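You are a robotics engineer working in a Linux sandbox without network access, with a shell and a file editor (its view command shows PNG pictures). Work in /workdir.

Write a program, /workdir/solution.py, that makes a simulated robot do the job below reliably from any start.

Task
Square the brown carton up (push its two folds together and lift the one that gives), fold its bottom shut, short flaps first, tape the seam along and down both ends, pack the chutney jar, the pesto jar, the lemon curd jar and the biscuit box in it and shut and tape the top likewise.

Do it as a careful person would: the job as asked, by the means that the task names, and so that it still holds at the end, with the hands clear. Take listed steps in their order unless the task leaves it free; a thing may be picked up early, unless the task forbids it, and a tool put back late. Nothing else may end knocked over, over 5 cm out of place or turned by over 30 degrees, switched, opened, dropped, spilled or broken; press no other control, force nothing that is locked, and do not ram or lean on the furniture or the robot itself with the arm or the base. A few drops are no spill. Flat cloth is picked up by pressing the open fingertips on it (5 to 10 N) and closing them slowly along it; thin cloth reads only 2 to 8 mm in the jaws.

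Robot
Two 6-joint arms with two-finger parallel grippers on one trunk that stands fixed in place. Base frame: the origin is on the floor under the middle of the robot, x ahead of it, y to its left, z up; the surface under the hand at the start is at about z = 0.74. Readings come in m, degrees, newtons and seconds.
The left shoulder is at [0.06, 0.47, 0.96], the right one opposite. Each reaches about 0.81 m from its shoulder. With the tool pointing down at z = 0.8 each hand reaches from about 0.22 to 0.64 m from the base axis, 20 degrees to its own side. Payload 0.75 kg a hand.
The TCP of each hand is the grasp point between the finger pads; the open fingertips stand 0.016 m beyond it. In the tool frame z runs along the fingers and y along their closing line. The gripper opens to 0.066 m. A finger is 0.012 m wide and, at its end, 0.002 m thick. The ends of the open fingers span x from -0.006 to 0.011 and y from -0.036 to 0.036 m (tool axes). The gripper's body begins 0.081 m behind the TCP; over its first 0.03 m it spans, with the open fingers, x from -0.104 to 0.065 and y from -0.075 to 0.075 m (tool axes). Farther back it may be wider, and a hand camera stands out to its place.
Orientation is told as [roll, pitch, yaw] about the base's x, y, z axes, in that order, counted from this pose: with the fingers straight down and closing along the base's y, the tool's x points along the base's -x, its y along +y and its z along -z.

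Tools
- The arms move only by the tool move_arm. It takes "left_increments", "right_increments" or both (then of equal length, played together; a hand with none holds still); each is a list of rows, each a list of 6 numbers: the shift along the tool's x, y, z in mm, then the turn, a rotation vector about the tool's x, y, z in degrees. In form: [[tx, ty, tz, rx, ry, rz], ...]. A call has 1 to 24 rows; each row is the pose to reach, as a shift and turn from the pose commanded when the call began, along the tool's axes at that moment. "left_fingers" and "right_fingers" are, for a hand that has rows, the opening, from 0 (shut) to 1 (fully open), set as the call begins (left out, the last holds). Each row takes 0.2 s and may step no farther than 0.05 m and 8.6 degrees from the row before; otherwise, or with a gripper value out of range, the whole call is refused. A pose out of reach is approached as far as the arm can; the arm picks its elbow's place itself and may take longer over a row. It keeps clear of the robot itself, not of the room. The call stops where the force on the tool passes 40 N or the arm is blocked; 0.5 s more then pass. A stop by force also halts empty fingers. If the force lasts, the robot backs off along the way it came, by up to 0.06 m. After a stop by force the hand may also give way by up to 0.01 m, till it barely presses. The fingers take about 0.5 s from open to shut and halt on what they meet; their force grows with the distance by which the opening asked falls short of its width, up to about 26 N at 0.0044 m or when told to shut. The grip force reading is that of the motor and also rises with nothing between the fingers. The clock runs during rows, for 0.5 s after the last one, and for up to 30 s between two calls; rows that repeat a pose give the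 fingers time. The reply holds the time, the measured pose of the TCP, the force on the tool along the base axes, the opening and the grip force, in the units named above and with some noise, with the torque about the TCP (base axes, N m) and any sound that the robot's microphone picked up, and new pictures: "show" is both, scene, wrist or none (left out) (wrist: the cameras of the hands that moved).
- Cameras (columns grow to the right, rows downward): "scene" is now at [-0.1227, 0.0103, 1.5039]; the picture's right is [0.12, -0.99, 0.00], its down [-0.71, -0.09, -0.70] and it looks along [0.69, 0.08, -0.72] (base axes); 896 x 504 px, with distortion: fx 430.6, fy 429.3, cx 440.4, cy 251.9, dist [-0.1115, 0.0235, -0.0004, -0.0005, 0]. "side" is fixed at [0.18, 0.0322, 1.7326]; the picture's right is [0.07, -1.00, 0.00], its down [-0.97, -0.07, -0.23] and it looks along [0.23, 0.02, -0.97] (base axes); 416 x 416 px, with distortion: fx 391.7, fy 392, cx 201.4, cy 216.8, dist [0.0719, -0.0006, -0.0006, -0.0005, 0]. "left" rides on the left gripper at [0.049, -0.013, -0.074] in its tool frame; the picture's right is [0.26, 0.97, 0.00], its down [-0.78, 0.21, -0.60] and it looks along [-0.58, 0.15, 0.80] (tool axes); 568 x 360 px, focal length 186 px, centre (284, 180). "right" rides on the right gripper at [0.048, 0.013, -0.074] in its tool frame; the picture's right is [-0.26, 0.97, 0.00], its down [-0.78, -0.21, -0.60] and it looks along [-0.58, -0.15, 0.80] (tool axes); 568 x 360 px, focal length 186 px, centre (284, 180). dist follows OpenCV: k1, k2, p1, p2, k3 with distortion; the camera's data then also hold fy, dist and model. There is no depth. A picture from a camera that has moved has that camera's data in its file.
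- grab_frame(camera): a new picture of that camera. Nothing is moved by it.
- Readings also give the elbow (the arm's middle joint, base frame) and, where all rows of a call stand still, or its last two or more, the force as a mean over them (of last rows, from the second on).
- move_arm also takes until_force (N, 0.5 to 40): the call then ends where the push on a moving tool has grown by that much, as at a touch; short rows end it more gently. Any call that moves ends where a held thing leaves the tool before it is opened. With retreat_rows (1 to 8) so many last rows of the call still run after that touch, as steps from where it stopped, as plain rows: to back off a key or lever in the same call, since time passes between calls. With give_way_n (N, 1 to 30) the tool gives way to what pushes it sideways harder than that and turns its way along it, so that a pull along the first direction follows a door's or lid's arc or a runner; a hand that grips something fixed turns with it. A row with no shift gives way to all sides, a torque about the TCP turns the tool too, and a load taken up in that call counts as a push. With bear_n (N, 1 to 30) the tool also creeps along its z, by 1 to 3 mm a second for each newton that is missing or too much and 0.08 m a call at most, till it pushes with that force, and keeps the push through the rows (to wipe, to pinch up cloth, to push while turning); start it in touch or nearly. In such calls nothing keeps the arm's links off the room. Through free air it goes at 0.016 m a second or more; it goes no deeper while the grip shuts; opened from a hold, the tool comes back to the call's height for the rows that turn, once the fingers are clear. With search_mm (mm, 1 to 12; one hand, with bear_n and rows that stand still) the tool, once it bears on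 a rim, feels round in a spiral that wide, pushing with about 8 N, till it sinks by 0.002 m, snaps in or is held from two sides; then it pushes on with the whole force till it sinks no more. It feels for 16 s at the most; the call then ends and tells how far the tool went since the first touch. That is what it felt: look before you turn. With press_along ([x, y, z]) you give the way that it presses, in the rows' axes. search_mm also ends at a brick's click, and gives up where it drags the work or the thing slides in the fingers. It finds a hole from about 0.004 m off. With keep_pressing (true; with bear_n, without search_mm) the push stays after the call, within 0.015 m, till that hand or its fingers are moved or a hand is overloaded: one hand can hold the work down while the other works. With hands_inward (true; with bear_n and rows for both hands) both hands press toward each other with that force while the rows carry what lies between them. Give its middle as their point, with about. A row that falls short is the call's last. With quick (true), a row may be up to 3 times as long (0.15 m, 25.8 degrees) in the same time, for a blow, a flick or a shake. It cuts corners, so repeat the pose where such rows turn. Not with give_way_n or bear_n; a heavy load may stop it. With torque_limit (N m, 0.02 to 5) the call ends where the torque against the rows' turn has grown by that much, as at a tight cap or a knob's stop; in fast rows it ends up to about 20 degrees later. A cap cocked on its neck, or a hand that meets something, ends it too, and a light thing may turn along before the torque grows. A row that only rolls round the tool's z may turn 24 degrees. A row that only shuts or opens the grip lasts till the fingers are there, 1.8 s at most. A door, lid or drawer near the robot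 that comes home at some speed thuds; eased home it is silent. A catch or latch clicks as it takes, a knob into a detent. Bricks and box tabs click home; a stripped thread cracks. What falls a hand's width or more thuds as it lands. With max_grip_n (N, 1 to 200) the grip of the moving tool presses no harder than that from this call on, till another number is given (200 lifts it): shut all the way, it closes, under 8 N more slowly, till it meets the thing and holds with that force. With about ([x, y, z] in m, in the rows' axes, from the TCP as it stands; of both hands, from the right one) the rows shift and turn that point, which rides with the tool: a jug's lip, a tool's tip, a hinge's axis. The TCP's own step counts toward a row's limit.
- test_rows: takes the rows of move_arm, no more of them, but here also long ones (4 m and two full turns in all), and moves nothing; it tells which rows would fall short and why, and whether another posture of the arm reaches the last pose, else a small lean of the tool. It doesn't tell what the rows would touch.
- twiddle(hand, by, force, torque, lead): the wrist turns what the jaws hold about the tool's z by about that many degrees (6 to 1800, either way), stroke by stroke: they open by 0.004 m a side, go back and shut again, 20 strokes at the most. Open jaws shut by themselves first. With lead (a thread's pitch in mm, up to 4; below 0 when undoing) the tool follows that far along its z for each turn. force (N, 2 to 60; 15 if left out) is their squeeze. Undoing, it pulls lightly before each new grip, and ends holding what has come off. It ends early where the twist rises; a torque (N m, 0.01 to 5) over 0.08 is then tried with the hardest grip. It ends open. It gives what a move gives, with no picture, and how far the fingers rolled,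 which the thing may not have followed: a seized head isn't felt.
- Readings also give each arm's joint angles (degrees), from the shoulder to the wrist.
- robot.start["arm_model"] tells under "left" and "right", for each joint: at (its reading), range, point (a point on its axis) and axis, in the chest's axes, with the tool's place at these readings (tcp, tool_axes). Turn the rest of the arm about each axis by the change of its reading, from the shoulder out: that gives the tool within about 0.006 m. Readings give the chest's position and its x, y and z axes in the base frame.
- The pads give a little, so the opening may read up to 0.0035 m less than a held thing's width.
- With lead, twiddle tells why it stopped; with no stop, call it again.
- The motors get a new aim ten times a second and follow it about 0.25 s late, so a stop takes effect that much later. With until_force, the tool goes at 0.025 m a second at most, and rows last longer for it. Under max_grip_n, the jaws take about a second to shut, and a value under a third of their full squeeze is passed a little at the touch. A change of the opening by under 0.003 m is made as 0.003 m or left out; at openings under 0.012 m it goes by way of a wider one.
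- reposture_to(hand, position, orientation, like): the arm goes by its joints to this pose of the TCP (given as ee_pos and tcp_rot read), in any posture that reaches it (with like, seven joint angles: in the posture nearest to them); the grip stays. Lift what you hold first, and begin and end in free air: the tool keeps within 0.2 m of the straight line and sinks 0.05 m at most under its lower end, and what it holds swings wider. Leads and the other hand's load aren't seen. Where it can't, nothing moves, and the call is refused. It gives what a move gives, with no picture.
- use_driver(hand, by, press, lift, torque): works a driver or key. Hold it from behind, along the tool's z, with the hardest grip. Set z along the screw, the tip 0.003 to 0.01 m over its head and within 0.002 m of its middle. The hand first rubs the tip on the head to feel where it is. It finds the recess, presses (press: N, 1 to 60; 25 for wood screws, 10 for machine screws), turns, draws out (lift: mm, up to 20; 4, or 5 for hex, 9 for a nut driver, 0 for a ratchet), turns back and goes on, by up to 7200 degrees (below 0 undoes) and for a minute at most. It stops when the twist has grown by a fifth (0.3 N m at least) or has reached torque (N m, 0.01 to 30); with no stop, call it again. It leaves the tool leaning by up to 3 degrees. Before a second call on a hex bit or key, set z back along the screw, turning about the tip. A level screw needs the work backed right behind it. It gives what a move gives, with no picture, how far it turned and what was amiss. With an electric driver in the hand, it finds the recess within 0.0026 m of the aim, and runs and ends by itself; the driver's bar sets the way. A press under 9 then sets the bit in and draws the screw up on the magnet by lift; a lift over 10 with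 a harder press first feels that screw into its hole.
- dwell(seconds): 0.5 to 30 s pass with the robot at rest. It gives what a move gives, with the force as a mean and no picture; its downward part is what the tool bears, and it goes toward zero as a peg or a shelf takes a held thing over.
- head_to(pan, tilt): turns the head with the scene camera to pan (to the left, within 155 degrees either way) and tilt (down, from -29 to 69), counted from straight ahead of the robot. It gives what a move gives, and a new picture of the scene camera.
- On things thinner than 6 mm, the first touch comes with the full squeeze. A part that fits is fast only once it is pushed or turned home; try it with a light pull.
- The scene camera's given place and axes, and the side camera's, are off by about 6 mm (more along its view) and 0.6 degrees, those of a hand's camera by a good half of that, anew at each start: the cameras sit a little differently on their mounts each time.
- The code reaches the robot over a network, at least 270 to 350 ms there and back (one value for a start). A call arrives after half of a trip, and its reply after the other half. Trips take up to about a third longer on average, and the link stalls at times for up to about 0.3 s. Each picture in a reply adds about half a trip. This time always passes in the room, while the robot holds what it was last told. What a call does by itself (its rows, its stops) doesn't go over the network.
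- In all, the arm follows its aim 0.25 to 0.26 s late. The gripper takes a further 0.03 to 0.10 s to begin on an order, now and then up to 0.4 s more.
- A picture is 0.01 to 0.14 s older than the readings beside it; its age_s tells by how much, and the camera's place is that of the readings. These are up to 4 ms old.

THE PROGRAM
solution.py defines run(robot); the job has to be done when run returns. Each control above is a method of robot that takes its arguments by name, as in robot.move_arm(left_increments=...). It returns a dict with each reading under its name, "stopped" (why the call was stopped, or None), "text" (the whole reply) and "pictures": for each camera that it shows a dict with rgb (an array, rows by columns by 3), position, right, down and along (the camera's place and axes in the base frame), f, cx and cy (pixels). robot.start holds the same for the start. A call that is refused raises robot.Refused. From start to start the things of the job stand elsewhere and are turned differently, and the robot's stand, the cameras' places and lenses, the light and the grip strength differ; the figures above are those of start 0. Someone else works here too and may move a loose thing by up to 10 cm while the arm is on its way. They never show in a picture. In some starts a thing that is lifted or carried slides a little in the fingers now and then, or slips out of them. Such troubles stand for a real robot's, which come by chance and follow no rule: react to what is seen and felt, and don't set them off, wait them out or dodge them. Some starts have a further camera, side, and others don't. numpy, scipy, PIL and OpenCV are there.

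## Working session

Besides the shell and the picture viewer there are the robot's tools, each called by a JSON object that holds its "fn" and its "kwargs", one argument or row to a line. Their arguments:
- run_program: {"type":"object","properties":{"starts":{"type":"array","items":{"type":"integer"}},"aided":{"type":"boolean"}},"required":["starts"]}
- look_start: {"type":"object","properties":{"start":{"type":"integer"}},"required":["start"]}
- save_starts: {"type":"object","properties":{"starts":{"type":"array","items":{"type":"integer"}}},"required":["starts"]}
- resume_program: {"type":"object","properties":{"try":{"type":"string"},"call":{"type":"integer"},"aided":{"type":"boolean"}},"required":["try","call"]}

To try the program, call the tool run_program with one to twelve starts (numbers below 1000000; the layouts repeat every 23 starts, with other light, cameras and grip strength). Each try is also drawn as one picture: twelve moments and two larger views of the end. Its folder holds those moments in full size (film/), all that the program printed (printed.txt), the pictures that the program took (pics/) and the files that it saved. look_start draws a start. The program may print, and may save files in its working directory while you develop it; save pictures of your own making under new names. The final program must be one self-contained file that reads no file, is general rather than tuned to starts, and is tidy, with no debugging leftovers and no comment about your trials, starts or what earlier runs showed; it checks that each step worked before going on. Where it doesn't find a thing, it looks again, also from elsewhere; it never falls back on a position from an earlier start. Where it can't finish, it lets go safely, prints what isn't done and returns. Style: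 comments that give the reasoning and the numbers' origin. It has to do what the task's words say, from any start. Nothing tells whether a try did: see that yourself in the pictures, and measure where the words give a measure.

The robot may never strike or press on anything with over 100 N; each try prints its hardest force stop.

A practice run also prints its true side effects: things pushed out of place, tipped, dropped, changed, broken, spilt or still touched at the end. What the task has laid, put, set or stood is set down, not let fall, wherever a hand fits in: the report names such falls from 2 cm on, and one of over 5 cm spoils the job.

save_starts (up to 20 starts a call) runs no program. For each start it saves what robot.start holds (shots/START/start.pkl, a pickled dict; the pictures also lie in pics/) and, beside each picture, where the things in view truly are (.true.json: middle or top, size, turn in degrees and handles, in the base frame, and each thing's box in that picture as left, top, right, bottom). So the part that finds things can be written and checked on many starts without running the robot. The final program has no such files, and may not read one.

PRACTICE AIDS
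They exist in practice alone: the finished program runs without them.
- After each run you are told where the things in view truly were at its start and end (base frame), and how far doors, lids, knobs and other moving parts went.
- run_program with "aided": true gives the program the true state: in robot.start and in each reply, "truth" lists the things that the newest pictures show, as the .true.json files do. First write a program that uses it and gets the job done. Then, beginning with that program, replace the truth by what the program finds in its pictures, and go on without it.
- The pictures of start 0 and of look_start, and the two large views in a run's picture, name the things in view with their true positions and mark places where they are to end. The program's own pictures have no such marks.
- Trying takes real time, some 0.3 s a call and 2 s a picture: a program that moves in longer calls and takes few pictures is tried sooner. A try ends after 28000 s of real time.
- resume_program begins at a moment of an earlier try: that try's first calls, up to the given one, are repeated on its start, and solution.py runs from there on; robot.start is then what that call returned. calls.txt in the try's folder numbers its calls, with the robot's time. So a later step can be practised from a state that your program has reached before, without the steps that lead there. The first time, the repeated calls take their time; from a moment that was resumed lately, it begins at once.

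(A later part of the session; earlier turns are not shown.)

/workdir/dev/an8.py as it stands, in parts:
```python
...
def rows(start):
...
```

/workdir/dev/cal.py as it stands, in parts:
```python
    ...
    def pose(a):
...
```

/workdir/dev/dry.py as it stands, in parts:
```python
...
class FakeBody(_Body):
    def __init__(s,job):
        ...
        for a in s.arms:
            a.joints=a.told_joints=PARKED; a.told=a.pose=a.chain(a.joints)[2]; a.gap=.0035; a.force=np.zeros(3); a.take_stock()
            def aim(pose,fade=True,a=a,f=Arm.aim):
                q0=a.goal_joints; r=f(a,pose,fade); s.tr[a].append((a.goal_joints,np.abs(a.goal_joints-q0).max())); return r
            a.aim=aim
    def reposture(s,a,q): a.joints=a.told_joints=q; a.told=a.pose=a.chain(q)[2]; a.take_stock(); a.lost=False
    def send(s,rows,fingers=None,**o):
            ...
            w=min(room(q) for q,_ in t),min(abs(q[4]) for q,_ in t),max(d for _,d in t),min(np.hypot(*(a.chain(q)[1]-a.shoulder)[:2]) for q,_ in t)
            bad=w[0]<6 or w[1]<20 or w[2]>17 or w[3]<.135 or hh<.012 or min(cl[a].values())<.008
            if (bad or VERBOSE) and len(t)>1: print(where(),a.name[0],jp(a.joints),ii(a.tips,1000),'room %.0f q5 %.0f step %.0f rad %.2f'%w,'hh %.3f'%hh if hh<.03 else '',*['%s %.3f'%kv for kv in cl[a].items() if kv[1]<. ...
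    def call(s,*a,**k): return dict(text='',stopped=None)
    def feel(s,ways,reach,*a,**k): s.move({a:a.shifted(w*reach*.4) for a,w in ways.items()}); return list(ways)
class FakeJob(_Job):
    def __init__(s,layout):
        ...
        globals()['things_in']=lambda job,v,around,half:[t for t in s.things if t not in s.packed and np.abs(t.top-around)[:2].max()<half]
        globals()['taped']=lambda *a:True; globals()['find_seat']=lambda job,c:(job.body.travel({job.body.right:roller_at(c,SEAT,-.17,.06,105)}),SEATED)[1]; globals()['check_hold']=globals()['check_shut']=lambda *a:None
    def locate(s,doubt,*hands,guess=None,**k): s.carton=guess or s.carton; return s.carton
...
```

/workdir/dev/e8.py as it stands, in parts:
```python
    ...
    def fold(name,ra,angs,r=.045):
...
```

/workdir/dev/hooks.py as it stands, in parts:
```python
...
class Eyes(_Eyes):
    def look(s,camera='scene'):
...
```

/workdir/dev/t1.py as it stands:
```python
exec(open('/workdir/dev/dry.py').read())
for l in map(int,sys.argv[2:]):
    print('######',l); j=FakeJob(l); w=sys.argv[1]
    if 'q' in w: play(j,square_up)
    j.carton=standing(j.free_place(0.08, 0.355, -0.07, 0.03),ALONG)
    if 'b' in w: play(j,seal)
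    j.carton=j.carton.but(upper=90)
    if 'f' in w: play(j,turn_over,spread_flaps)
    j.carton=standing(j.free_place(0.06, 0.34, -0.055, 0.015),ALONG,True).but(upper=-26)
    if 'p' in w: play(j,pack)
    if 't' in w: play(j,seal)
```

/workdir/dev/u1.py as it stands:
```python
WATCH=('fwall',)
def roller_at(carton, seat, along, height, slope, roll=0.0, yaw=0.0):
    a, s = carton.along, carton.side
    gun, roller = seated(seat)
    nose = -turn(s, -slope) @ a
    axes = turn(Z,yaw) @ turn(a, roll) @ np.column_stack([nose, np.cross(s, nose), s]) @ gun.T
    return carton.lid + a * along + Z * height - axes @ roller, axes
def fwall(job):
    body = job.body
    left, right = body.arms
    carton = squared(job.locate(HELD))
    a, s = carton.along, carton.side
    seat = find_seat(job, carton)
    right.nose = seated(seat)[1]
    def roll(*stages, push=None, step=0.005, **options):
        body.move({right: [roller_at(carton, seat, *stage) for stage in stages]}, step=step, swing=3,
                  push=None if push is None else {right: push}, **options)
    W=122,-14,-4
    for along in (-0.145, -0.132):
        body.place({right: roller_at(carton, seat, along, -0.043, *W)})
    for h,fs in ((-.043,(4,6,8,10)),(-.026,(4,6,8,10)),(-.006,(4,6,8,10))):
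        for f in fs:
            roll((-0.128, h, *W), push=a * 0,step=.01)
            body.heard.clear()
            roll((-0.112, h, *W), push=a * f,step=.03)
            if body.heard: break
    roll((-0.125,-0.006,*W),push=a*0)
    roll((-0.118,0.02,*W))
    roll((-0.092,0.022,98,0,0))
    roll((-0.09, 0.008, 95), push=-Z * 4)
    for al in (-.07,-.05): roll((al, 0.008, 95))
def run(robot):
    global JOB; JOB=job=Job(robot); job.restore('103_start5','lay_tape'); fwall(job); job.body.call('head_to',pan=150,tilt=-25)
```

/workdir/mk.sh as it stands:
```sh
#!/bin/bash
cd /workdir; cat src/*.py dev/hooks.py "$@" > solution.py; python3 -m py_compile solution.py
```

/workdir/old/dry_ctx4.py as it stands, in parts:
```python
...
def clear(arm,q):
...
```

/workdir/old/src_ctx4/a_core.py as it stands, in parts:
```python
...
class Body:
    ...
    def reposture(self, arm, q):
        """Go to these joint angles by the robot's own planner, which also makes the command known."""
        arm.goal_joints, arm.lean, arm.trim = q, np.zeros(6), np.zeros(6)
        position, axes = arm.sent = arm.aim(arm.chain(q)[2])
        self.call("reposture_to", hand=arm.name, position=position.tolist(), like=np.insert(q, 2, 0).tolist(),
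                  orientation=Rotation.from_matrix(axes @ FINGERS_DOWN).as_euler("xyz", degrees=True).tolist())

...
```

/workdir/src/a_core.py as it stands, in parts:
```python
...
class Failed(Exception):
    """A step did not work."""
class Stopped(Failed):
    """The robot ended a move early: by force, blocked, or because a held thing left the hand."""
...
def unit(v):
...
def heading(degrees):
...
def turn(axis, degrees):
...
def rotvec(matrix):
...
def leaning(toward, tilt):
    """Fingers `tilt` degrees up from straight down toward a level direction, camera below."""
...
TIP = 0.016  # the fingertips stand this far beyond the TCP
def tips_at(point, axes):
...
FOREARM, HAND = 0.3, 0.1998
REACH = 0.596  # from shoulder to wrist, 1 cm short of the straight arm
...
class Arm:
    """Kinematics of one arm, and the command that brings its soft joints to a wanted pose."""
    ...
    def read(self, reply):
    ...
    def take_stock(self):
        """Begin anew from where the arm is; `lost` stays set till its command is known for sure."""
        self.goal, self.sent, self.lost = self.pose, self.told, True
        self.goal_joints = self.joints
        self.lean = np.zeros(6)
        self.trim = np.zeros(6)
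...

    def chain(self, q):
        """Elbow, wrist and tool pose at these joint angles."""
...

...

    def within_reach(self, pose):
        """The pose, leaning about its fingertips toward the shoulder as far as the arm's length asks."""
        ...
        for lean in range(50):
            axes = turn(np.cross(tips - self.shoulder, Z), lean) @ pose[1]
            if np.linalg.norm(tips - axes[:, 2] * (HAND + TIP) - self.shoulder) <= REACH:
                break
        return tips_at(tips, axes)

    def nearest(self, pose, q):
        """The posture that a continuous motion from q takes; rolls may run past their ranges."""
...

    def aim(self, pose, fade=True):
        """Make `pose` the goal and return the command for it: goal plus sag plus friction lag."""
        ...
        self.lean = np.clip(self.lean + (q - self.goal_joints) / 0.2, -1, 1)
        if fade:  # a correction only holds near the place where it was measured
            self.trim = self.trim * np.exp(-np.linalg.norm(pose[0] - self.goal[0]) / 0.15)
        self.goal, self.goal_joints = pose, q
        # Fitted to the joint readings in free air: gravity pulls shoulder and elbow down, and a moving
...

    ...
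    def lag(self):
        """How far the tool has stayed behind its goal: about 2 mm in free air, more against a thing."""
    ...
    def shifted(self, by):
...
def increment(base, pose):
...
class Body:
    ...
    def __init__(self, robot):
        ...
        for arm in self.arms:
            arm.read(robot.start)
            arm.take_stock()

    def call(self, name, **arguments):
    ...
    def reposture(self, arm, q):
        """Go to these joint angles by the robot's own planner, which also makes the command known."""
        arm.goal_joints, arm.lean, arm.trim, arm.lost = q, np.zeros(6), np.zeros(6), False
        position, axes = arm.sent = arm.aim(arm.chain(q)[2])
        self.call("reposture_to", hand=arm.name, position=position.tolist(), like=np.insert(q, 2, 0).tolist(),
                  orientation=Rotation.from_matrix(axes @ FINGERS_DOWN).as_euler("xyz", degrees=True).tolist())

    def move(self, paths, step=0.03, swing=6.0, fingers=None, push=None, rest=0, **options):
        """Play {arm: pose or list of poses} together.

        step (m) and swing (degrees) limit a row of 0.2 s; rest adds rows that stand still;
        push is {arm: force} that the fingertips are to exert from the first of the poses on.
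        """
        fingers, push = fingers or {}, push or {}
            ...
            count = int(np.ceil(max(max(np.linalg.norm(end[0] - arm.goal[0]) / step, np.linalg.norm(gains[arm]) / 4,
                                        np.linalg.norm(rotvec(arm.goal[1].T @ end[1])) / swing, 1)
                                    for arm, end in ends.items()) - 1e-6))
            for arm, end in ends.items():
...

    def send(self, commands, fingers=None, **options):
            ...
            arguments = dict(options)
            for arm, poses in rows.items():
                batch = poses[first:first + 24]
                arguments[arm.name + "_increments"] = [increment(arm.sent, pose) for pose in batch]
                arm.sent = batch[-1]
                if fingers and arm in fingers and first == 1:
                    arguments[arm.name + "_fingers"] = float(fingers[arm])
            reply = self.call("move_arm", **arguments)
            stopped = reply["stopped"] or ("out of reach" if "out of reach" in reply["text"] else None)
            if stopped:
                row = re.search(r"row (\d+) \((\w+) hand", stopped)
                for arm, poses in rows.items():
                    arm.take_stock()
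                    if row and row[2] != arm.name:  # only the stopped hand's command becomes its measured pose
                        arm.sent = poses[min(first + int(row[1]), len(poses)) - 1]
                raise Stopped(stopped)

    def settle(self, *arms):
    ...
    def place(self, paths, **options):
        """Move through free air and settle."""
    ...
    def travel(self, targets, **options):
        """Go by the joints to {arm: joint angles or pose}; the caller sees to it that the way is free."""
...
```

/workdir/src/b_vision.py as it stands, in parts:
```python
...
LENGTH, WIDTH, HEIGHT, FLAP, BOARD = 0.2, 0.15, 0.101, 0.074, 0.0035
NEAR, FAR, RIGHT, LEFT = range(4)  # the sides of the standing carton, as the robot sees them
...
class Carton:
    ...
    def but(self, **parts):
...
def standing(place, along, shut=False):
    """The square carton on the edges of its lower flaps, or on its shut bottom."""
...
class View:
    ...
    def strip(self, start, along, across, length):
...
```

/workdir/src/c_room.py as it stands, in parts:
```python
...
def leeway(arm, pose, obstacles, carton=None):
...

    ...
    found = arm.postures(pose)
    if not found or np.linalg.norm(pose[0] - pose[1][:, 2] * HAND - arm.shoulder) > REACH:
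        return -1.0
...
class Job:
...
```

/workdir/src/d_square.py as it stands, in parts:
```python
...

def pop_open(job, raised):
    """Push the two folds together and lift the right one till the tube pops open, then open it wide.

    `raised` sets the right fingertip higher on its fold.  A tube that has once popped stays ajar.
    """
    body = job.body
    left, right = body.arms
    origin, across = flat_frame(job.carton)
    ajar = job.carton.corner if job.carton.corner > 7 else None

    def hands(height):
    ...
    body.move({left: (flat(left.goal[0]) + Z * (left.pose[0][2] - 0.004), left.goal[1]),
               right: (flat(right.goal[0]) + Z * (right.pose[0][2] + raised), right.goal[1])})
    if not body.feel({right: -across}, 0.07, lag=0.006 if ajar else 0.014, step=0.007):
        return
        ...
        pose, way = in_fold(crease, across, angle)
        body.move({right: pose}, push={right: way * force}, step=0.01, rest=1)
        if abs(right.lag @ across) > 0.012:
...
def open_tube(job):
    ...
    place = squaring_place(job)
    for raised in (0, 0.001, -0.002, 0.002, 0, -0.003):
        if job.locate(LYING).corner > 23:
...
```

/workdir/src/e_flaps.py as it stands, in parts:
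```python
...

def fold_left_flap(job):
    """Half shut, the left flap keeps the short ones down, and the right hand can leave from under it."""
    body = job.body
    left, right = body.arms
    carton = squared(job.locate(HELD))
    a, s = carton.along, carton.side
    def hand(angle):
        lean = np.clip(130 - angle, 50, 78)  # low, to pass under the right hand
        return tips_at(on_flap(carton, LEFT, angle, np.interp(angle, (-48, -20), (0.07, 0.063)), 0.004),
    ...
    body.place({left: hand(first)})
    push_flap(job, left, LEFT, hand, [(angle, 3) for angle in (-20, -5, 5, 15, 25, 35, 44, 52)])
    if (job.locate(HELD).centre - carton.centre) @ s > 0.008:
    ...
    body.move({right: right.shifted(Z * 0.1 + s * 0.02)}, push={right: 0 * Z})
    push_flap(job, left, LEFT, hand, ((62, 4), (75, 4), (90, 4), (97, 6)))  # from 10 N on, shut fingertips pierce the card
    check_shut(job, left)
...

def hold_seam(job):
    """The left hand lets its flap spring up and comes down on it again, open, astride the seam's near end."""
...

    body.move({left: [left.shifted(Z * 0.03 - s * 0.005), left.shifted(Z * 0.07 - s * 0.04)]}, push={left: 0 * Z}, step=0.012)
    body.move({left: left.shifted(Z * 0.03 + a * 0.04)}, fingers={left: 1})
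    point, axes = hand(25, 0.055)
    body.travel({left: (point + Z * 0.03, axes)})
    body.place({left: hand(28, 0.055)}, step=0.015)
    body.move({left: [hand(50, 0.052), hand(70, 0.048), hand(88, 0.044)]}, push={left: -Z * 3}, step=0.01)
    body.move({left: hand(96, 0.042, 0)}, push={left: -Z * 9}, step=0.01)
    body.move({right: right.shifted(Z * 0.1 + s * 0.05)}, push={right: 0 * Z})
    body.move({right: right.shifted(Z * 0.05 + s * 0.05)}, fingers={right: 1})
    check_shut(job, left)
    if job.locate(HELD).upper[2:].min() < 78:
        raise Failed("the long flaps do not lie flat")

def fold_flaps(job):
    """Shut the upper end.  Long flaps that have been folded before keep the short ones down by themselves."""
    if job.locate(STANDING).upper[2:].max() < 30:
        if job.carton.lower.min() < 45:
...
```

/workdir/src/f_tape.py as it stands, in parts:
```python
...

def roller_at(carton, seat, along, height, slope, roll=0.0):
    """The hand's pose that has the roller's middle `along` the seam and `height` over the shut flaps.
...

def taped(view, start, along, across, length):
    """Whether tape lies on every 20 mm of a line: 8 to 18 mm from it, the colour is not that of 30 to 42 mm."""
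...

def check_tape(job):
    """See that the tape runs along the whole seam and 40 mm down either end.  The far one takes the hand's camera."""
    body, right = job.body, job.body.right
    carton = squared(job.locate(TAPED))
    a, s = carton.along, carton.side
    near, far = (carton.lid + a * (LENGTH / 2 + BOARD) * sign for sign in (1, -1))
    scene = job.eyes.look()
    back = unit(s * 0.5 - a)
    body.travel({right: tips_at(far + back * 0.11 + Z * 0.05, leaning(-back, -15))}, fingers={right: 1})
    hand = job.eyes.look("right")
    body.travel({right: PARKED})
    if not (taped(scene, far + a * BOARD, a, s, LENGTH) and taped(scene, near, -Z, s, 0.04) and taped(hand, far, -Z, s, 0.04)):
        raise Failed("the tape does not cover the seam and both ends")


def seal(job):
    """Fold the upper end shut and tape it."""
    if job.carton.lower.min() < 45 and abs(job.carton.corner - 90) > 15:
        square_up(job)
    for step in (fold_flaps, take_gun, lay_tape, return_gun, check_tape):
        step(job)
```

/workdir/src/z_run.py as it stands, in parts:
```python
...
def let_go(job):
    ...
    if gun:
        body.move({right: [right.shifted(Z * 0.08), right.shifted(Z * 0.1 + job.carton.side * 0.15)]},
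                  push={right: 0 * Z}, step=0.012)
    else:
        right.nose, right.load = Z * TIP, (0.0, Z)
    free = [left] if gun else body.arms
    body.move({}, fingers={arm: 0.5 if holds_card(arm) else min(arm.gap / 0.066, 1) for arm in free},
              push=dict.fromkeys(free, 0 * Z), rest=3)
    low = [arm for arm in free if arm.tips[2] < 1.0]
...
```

```bash
cd /workdir; cp -r src old/src_103; python3 - <<'E'
import re
def sub(f,a,b):
    s=open(f).read(); assert s.count(a)==1,(f,a,s.count(a)); open(f,'w').write(s.replace(a,b))
f='src/a_core.py'
sub(f,'''        """Begin anew from where the arm is; `lost` stays set till its command is known for sure."""
        self.goal, self.sent, self.lost = self.pose, self.told, True
        self.goal_joints = self.joints
''','''        """Begin anew from where the arm is."""
        self.goal, self.goal_joints = self.pose, self.joints
''')
sub(f,'''    def chain(self, q):''','''    def lose_command(self):
        """The command is about the pose that is read; `lost` stays set till it is known for sure."""
        self.take_stock()
        self.sent, self.lost = self.told, True

    def chain(self, q):''')
sub(f,'''    def within_reach(self, pose):''','''    def span(self, pose):
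        return np.linalg.norm(pose[0] - pose[1][:, 2] * HAND - self.shoulder)

    def within_reach(self, pose):''')
sub(f,'''            axes = turn(np.cross(tips - self.shoulder, Z), lean) @ pose[1]
            if np.linalg.norm(tips - axes[:, 2] * (HAND + TIP) - self.shoulder) <= REACH:
                break
        return tips_at(tips, axes)
''','''            leant = tips_at(tips, turn(np.cross(tips - self.shoulder, Z), lean) @ pose[1])
            if self.span(leant) <= REACH:
                break
        return leant
''')
sub(f,'''    def aim(self, pose, fade=True):''','''    def bending(self, pose):
        """By how many degrees shoulder or elbow turn on the way from the goal to this pose."""
        q = self.nearest(pose, self.goal_joints)
        return 0 if q is None else abs(q - self.goal_joints)[:3].max()

    def aim(self, pose):''')
sub(f,'''        if fade:  # a correction only holds near the place where it was measured
            self.trim = self.trim * np.exp(-np.linalg.norm(pose[0] - self.goal[0]) / 0.15)
''','''        self.trim = self.trim * np.exp(-np.linalg.norm(pose[0] - self.goal[0]) / 0.15)  # it only holds where it was measured
''')
sub(f,'''            arm.read(robot.start)
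            arm.take_stock()
''','''            arm.read(robot.start)
            arm.lose_command()
''')
sub(f,'''        arm.goal_joints, arm.lean, arm.trim, arm.lost = q, np.zeros(6), np.zeros(6), False
        position, axes = arm.sent = arm.aim(arm.chain(q)[2])
''','''        arm.goal_joints, arm.lean, arm.trim = q, np.zeros(6), np.zeros(6)
        position, axes = arm.aim(arm.chain(q)[2])
''')
sub(f,'''.as_euler("xyz", degrees=True).tolist())

''','''.as_euler("xyz", degrees=True).tolist())
        arm.sent, arm.lost = (position, axes), False

''')
sub(f,'''        step (m) and swing (degrees) limit a row of 0.2 s; rest adds rows that stand still;
        push is {arm: force} that the fingertips are to exert from the first of the poses on.
''','''        step (m) and swing (degrees) limit a row of 0.2 s, as do 4 N and 6 degrees in shoulder or elbow (faster,
        their friction reads as 40 N); rest adds rows that stand still; push is {arm: force} that the fingertips
        are to exert from the first of the poses on.
''')
sub(f,'''np.linalg.norm(rotvec(arm.goal[1].T @ end[1])) / swing, 1)
''','''np.linalg.norm(rotvec(arm.goal[1].T @ end[1])) / swing, arm.bending(end) / 6, 1)
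''')
sub(f,'''                batch = poses[first:first + 24]
                arguments[arm.name + "_increments"] = [increment(arm.sent, pose) for pose in batch]
                arm.sent = batch[-1]
''','''                arguments[arm.name + "_increments"] = [increment(arm.sent, pose) for pose in poses[first:first + 24]]
''')
sub(f,'''            stopped = reply["stopped"] or ("out of reach" if "out of reach" in reply["text"] else None)
            if stopped:
                row = re.search(r"row (\\d+) \\((\\w+) hand", stopped)
                for arm, poses in rows.items():
                    arm.take_stock()
                    if row and row[2] != arm.name:  # only the stopped hand's command becomes its measured pose
                        arm.sent = poses[min(first + int(row[1]), len(poses)) - 1]
                raise Stopped(stopped)
''','''            for arm, poses in rows.items():
                arm.sent = poses[first:first + 24][-1]
            stopped = reply["stopped"] or ("out of reach" if "out of reach" in reply["text"] else None)
            if stopped:
                row = re.search(r"row (\\d+) \\((\\w+) hand", stopped)
                for arm in self.arms:
                    arm.lose_command()
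                    if row and row[2] != arm.name and arm in rows:  # the other moving hand keeps that row's command
                        arm.sent = rows[arm][:first + int(row[1])][-1]
                raise Stopped(stopped.split(";")[0].split(" (the readings")[0])
''')
f='src/c_room.py'
sub(f,'''    if not found or np.linalg.norm(pose[0] - pose[1][:, 2] * HAND - arm.shoulder) > REACH:''','''    if not found or arm.span(pose) > REACH:''')
f='src/d_square.py'
sub(f,'''def pop_open(job, raised):''','''def pop_open(job, attempt):''')
sub(f,'''    `raised` sets the right fingertip higher on its fold.  A tube that has once popped stays ajar.
''','''    Each attempt pushes harder, and every other one a millimetre higher on the fold.  A tube that has once
    popped stays ajar.
''')
sub(f,'''right.pose[0][2] + raised)''','''right.pose[0][2] + attempt % 2 * 0.001)''')
sub(f,'''    if not body.feel({right: -across}, 0.07, lag=0.006 if ajar else 0.014, step=0.007):''','''    if not body.feel({right: -across}, 0.11, lag=0.006 if ajar else 0.014, step=0.007):  # the left arm yields by 3 cm''')
sub(f,'''push={right: way * force}, step=0.01, rest=1)''','''push={right: way * force * (1 + attempt / 20)}, step=0.01, rest=1)''')
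sub(f,'''    for raised in (0, 0.001, -0.002, 0.002, 0, -0.003):''','''    for attempt in range(6):''')
sub(f,'''pop_open(job, raised)''','''pop_open(job, attempt)''')
f='src/e_flaps.py'
sub(f,'''    """Half shut, the left flap keeps the short ones down, and the right hand can leave from under it."""''','''    """Half shut, the left flap keeps the short ones down, and the right hand can leave from under it.

    That has to wait till the flap is at 57 degrees: on a steeper one the push would slide the carton away.
    """''')
sub(f,'''np.clip(130 - angle, 50, 78)''','''np.clip(142 - angle, 50, 78)''')
sub(f,'''[(angle, 3) for angle in (-20, -5, 5, 15, 25, 35, 44, 52)])''','''((-20, 3), (-5, 3), (5, 3), (15, 3), (25, 3), (35, 3), (45, 4), (55, 4), (64, 4)))''')
sub(f,'''((62, 4), (75, 4), (90, 4), (97, 6)))''','''((75, 4), (90, 4), (97, 6)))''')
sub(f,'''    body.move({left: [left.shifted(Z * 0.03 - s * 0.005), left.shifted(Z * 0.07 - s * 0.04)]}, push={left: 0 * Z}, step=0.012)
    body.move({left: left.shifted(Z * 0.03 + a * 0.04)}, fingers={left: 1})
    point, axes = hand(25, 0.055)
    body.travel({left: (point + Z * 0.03, axes)})
''','''    if left.push.any():
        body.move({left: [left.shifted(Z * 0.03 - s * 0.005), left.shifted(Z * 0.07 - s * 0.04)]}, push={left: 0 * Z}, step=0.012)
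        body.move({left: left.shifted(Z * 0.03 + a * 0.04)}, fingers={left: 1})
    point, axes = hand(25, 0.055)
    body.travel({left: (point + Z * 0.03, axes)}, fingers={left: 1})
''')
sub(f,'''    body.move({right: right.shifted(Z * 0.1 + s * 0.05)}, push={right: 0 * Z})
    body.move({right: right.shifted(Z * 0.05 + s * 0.05)}, fingers={right: 1})
    check_shut(job, left)
    if job.locate(HELD).upper[2:].min() < 78:
''','''    if right.push.any():
        body.move({right: right.shifted(Z * 0.1 + s * 0.05)}, push={right: 0 * Z})
        body.move({right: right.shifted(Z * 0.05 + s * 0.05)}, fingers={right: 1})
    check_shut(job, left)
    if not is_shut(job.locate(HELD, guess=job.carton.but(upper=90))):
''')
sub(f,'''def hold_seam(job):''','''def is_shut(carton):
    """Left alone, long flaps that no tape holds spring up to 55 degrees at the most."""
    return carton.upper[2:].min() > 75


def hold_seam(job):''')
sub(f,'''    if job.locate(STANDING).upper[2:].max() < 30:''','''    if job.carton.upper[2:].max() < 30:''')
sub(f,'''    fold_left_flap(job)
    fold_right_flap(job)
    hold_seam(job)
''','''    if not is_shut(job.carton):
        fold_left_flap(job)
        fold_right_flap(job)
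    hold_seam(job)
''')
f='src/z_run.py'
sub(f,'''    left, right = body.arms
    if job.aloft:''','''    left, right = body.arms
    for arm in body.arms:
        arm.take_stock()
    if job.aloft:''')
sub(f,'''        body.move({right: [right.shifted(Z * 0.08), right.shifted(Z * 0.1 + job.carton.side * 0.15)]},
                  push={right: 0 * Z}, step=0.012)
''','''        side = job.carton.side
        body.move({right: [right.shifted(Z * 0.05 + side * 0.05), right.shifted(Z * 0.09 + side * 0.18)]}, step=0.012)
''')
sub(f,'''for arm in free},
              push=dict.fromkeys(free, 0 * Z), rest=3)''','''for arm in free}, rest=3)''')
f='src/f_tape.py'
s=open(f).read(); i=s.index('def roller_at'); j=s.index('def taped')
s=s[:i]+'''def roller_at(carton, seat, along, height, slope, roll=0.0, yaw=0.0):
    """The hand's pose that has the roller's middle `along` the seam and `height` over the shut flaps.

    The handle stands `slope` degrees up from the way of travel; `roll` turns the gun about the seam.
    """
    a, s = carton.along, carton.side
    gun, roller = seated(seat)
    nose = -turn(s, -slope) @ a
    axes = turn(Z, yaw) @ turn(a, roll) @ np.column_stack([nose, np.cross(s, nose), s]) @ gun.T
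    return carton.lid + a * along + Z * height - axes @ roller, axes


def find_seat(job, carton):
    """Hold the gun beside the carton and see where its tape is: a degree of swing moves it by 3.5 mm.

    The tape is a band 48 mm wide, with a log ratio of red to blue of 1.3 where card has 0.7.
    """
    body, right = job.body, job.body.right
    gun, roller = seated(SEAT)
    point, axes = roller_at(carton, SEAT, -0.145, 0.02, 112, -14, -4)
    body.travel({right: (point + carton.side * 0.13, axes)}, rest=2)
    nose, left, axle = (right.pose[1] @ gun).T
    colours = job.eyes.look().strip(right.pose[0] + right.pose[1] @ roller - left * 0.012, -nose, axle, 0.03)
    tint = np.clip(np.median(colours[..., 0] - colours[..., 2], 0), 0.4, 1.3)
    band = np.correlate(tint, np.repeat((-1 / 16, 0, 1 / 45, 0, -1 / 16), (8, 4, 45, 4, 8)), "valid")
    if band.max() < 0.45 or band.argmax() in (0, len(band) - 1):
        raise Failed("the tape gun does not sit in the hand as it should")
    return SEAT - (band.argmax() - len(band) // 2) / 3.5


def lay_tape(job):
    """Lay the tape up the far wall, along the seam and down the near wall, and cut it there.

    The roller (12 mm radius) touches a wall 115 mm from the middle.  The gun lays tape only while its handle
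    is within 110 degrees of the way of travel and the roller presses with some 5 N; every 20 mm are heard to
    rip off the roll.
    """
    body = job.body
    left, right = body.arms
    carton = squared(job.locate(HELD, guess=job.carton.but(upper=90)))
    a, s = carton.along, carton.side
    seat = find_seat(job, carton)
    right.nose = seated(seat)[1]

    def roll(*stages, push=None, step=0.005):
        body.move({right: [roller_at(carton, seat, *stage) for stage in stages]}, step=step, swing=3,
                  push=None if push is None else {right: push})

    # On the far wall a steady push pries the jaws open, so the tape is dabbed on, with the handle as flat as
    # the arm reaches.  The pressed roller sinks by 5 to 10 mm.
    for stance in ((121, -14, -4), (120, -18, -4), (117, -21, -4), (113, -23, -4)):
        if right.span(roller_at(carton, seat, -0.128, 0, *stance)) < 0.575:
            break
    roll((-0.145, -0.04, *stance), step=0.02)
    body.place({right: roller_at(carton, seat, -0.132, -0.04, *stance)})
    for height in (-0.04, -0.023, -0.003):
        for force in (6, 8, 10):
            roll((-0.128, height, *stance), push=0 * Z, step=0.01)
            body.heard.clear()
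            roll((-0.112, height, *stance), push=a * force, step=0.03)
            if body.heard:
                break
    roll((-0.125, -0.003, *stance), push=0 * Z)
    roll((-0.118, 0.02, stance[0] - 10, *stance[1:]), (-0.092, 0.022, 84))  # pressed down sooner, it catches on the edge
    body.heard.clear()
    roll((-0.09, 0.008, 84), push=-Z * 4)
    roll((-0.005, 0.008, 100))
    if body.heard.count("rip") < 2:
        raise Failed("the tape does not take")

    # Half taped, the flaps stay shut: the left hand leaves the seam and holds the carton by its left edge.
    body.move({left: [left.shifted(Z * 0.03 + a * 0.01), left.shifted(Z * 0.05 + a * 0.05 - s * 0.08),
                      left.shifted(Z * 0.05 + a * 0.05 - s * 0.16)]}, push={left: 0 * Z}, step=0.015)
    point, axes = tips_at(on_flap(carton, LEFT, 90, 0.019, 0.002) - a * 0.04, leaning(s, 50))
    body.travel({left: (point + Z * 0.04 - s * 0.05, axes)})
    body.place({left: (point + Z * 0.02, axes)})
    body.move({left: (point, axes)}, push={left: -Z * 8}, step=0.006)

    roll((0.03, 0.008, 85), (0.06, 0.008, 65), (0.095, 0.008, 47))
    roll((0.13, 0.010, 33), push=-Z)
    roll((0.135, 0.0, 16, 8), push=0 * Z)
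    # The pressed roller hangs a centimetre and more below its goal.  On the low, upright carton the gripper
    # would meet the robot's platform from a depth of 30 mm on.
    deepest = 0.036 if carton.lower.min() > 45 else 0.04
    for depth in np.arange(0.002, 0.04, 0.005):
        roll((0.111, -depth, 16, 8), push=-a * 5)
        if (carton.lid - right.pose[0] - right.pose[1] @ right.nose)[2] > deepest - 0.003 or right.lag[2] < -0.001:
            break
    roll((0.113, -depth - 0.008, 21, 8))
    roll((0.115, -depth - 0.008, 55))  # the blade meets the tape at about 48 degrees
    roll((0.145, -depth, 52), (0.145, 0.06, 60), push=0 * Z, step=0.01)
    body.move({right: right.shifted(s * 0.2 + Z * 0.05)})
    body.move({left: [left.shifted(Z * 0.03), left.shifted(Z * 0.1 - s * 0.08)]}, push={left: 0 * Z}, step=0.012)
    body.travel({left: PARKED})


'''+s[j:]
i=s.index('def check_tape')
s=s[:i]+'''def check_tape(job):
    """Whether tape runs along the whole seam and 40 mm down either end.  The far one takes the hand's camera."""
    body, right = job.body, job.body.right
    carton = squared(job.locate(TAPED, guess=job.carton.but(upper=90)))
    a, s = carton.along, carton.side
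    near, far = (carton.lid + a * (LENGTH / 2 + BOARD) * sign for sign in (1, -1))
    scene = job.eyes.look()
    back = unit(s * 0.5 - a)
    body.travel({right: tips_at(far + back * 0.11 + Z * 0.05, leaning(-back, -15))}, fingers={right: 1})
    hand = job.eyes.look("right")
    body.travel({right: PARKED})
    return taped(scene, far + a * BOARD, a, s, LENGTH) and taped(scene, near, -Z, s, 0.04) and taped(hand, far, -Z, s, 0.04)


def seal(job):
    """Fold the upper end shut and tape it, or do what is left of that after a mishap."""
    if job.locate(STANDING).lower.min() < 45 and abs(job.carton.corner - 90) > 15:
        square_up(job)
    if not (is_shut(job.carton) and check_tape(job)):
        for step in (fold_flaps, take_gun, lay_tape, return_gun):
            step(job)
        if not check_tape(job):
            raise Failed("the tape does not cover the seam and both ends")
'''
open(f,'w').write(s)
f='dev/dry.py'
sub(f,"a.force=np.zeros(3); a.take_stock()","a.force=np.zeros(3); a.lose_command()")
sub(f,"def aim(pose,fade=True,a=a,f=Arm.aim):","def aim(pose,a=a,f=Arm.aim):")
sub(f,"r=f(a,pose,fade)","r=f(a,pose)")
sub(f,"a.take_stock(); a.lost=False","a.lose_command(); a.lost=False")
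sub(f,"job.body.travel({job.body.right:roller_at(c,SEAT,-.17,.06,105)})","job.body.travel({job.body.right:(lambda p:(p[0]+c.side*.13,p[1]))(roller_at(c,SEAT,-.145,.02,112,-14,-4))})")
sub(f,"bad=w[0]<6 or","sp=max(np.linalg.norm(a.chain(q)[1]-a.shoulder) for q,_ in t); bad=(sp>float(os.environ.get('SP',9))) or w[0]<6 or")
sub(f,"'room %.0f q5 %.0f step %.0f rad %.2f'%w,","'room %.0f q5 %.0f step %.0f rad %.2f'%w,'sp %.0f'%(sp*1000),")
sub(f,"if kv[1]<.02])","if kv[1]<float(os.environ.get('CL',.02))])")
sub(f,"min(cl[a].values())<.008","min(cl[a].values())<float(os.environ.get('BAD',.008))")
sub('dev/t1.py',"j.carton=standing(j.free_place(0.08, 0.355, -0.07, 0.03),ALONG)","j.carton=standing(j.free_place(0.08, 0.355, -0.07, 0.03),heading(float(os.environ.get('YAW',160))))")
E
for y in 160 154; do SP=.575 YAW=$y python3 dev/t1.py bf 6 2>&1 | cut -c1-130| grep -v "fold_short_flaps:126"; done; BAD=.035 CL=.035 python3 dev/t1.py bt 3 | grep -E "gun|seat|lambda|lay_tape|==" | cut -c1-150
```

```text
###### 6
take_flaps:47 r   40   39   39    7   89  -29 (481 -77 1014) room 31 q5 89 step 4 rad 0.33 sp 588 
take_flaps:50 r   41   41   47    7   79  -29 (487 -60 946) room 29 q5 79 step 2 rad 0.53 sp 582 
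loosen_short_flaps:73 r   52   31   69  -21   58  -14 (473 -55 943) room 31 q5 53 step 6 rad 0.49 sp 570  box 0.000
loosen_short_flaps:73 r   51   31   69   29   74  -22 (309 5 943) room 32 q5 66 step 4 rad 0.48 sp 540  box 0.005
fold_short_flaps:122 r   46   40   32    0  102  -24 (439 -78 1022) room 24 q5 86 step 4 rad 0.50 sp 595 
fold_short_flaps:125 r   46   44   36    0  100  -24 (439 -78 972) room 25 q5 100 step 1 rad 0.53 sp 594 
fold_left_flap:181 l   32   37   82   85   74  -27 (404 12 975) room 33 q5 74 step 1 rad 0.49 sp 495 hh 0.010
fold_left_flap:181 l   33   38   81   86   73  -27 (401 2 970) room 32 q5 73 step 1 rad 0.49 sp 496 hh 0.008
fold_left_flap:181 l   34   39   81   86   72  -27 (398 -6 963) room 31 q5 72 step 1 rad 0.49 sp 498 hh 0.008
fold_left_flap:181 l   35   40   80   87   71  -28 (395 -13 955) room 30 q5 71 step 1 rad 0.50 sp 499 hh 0.012
fold_right_flap:205 r   40   23   88   31   51   47 (408 -65 920) room 47 q5 51 step 1 rad 0.45 sp 476  box 0.001
check_tape:189 r   38   46   35  -16   90  -96 (559 -154 968) room 24 q5 90 step 5 rad 0.33 sp 593 
check_tape:191 r   40   -9   96   -0   93    5 (299 -270 1066) room 27 q5 90 step 5 rad 0.31 sp 589 
== seal done t 291
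== turn_over done t 339
spread_flaps:85 r   31   50   52   34   82  -40 (473 -79 869) room 4 q5 58 step 6 rad 0.51 sp 595 
leave_flaps:60 r   28   48   44   33   91  -38 (492 -106 919) room 21 q5 86 step 5 rad 0.56 sp 581 
spread_flaps:87 r   40   -9   96   -0   93    5 (299 -270 1066) room 24 q5 91 step 3 rad 0.31 sp 577 
== spread_flaps done t 392
###### 6
take_flaps:47 r   40   34   46    6   85  -23 (476 -86 1014) room 34 q5 85 step 3 rad 0.33 sp 577 
loosen_short_flaps:73 r   52   31   70  -23   61   -7 (471 -64 943) room 34 q5 58 step 6 rad 0.49 sp 560  box 0.000
loosen_short_flaps:73 r   52   31   69   29   71  -16 (314 13 943) room 34 q5 67 step 4 rad 0.49 sp 533  box 0.005
fold_short_flaps:122 r   46   39   35    0  102  -18 (435 -83 1022) room 24 q5 82 step 4 rad 0.50 sp 593 
fold_short_flaps:125 r   46   41   41    0   98  -18 (435 -83 972) room 25 q5 98 step 2 rad 0.53 sp 591 
fold_left_flap:181 l   32   42   72   81   80  -23 (410 9 975) room 28 q5 80 step 1 rad 0.52 sp 522 hh 0.010
fold_left_flap:181 l   33   43   72   82   79  -23 (405 0 970) room 27 q5 79 step 1 rad 0.52 sp 522 hh 0.008
fold_left_flap:181 l   34   43   72   82   78  -24 (401 -8 963) room 27 q5 78 step 0 rad 0.52 sp 523 hh 0.008
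fold_left_flap:181 l   34   44   72   83   77  -24 (398 -14 955) room 26 q5 77 step 0 rad 0.52 sp 523 hh 0.012
fold_right_flap:205 r   41   21   91   30   47   53 (406 -67 920) room 49 q5 47 step 1 rad 0.44 sp 465  box 0.001
lay_tape:151 l   35   49   48   50   79  -89 (447 -5 938) room 21 q5 79 step 3 rad 0.56 sp 576 
lay_tape:168 l   27   46   37   50   93  -84 (482 67 1018) room 21 q5 78 step 2 rad 0.56 sp 590 
lay_tape:169 l   40   -9   96    0   93    5 (299 270 1066) room 27 q5 93 step 5 rad 0.31 sp 586 
check_tape:189 r   37   46   35  -15   95  -92 (546 -172 968) room 24 q5 93 step 5 rad 0.33 sp 593 
check_tape:191 r   40   -9   96    0   93    5 (299 -270 1066) room 27 q5 93 step 5 rad 0.31 sp 589 
== seal done t 291
turn_over:34 r   42   38  142  163   85  -45 (343 -128 843) room 12 q5 66 step 6 rad 0.21 sp 254  plat 0.007
== turn_over done t 339
spread_flaps:85 r   31   50   52   34   82  -40 (473 -79 869) room 4 q5 58 step 6 rad 0.51 sp 595 
leave_flaps:60 r   28   48   44   33   91  -38 (492 -106 919) room 21 q5 86 step 5 rad 0.56 sp 581 
spread_flaps:87 r   40   -9   96    0   93    5 (299 -270 1066) room 24 q5 91 step 3 rad 0.31 sp 577 
== spread_flaps done t 391
lay_tape:165 r   93    7   97  -53   55   33 (177 18 1047) room 39 q5 55 step 1 rad 0.39 sp 483  box 0.024
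lay_tape:166 r   93    6   75  -40   70   16 (164 22 1159) room 56 q5 57 step 2 rad 0.39 sp 516  box 0.032
== seal done t 290
lay_tape:164 r  109   43   81  -74   76   39 (90 73 894) room 25 q5 76 step 1 rad 0.50 sp 499  plat 0.014
lay_tape:165 r   95   14  101  -60   50   46 (162 33 974) room 28 q5 50 step 1 rad 0.40 sp 493  box 0.024 plat 0.015
lay_tape:166 r   95    9   85  -45   61   27 (149 37 1085) room 52 q5 52 step 2 rad 0.40 sp 484  box 0.032
== seal done t 560
```

```bash
cd /workdir
echo "WATCH=('lay_tape',)" > dev/w.py; ./mk.sh dev/x.py dev/w.py
```

```text
(no output)
```

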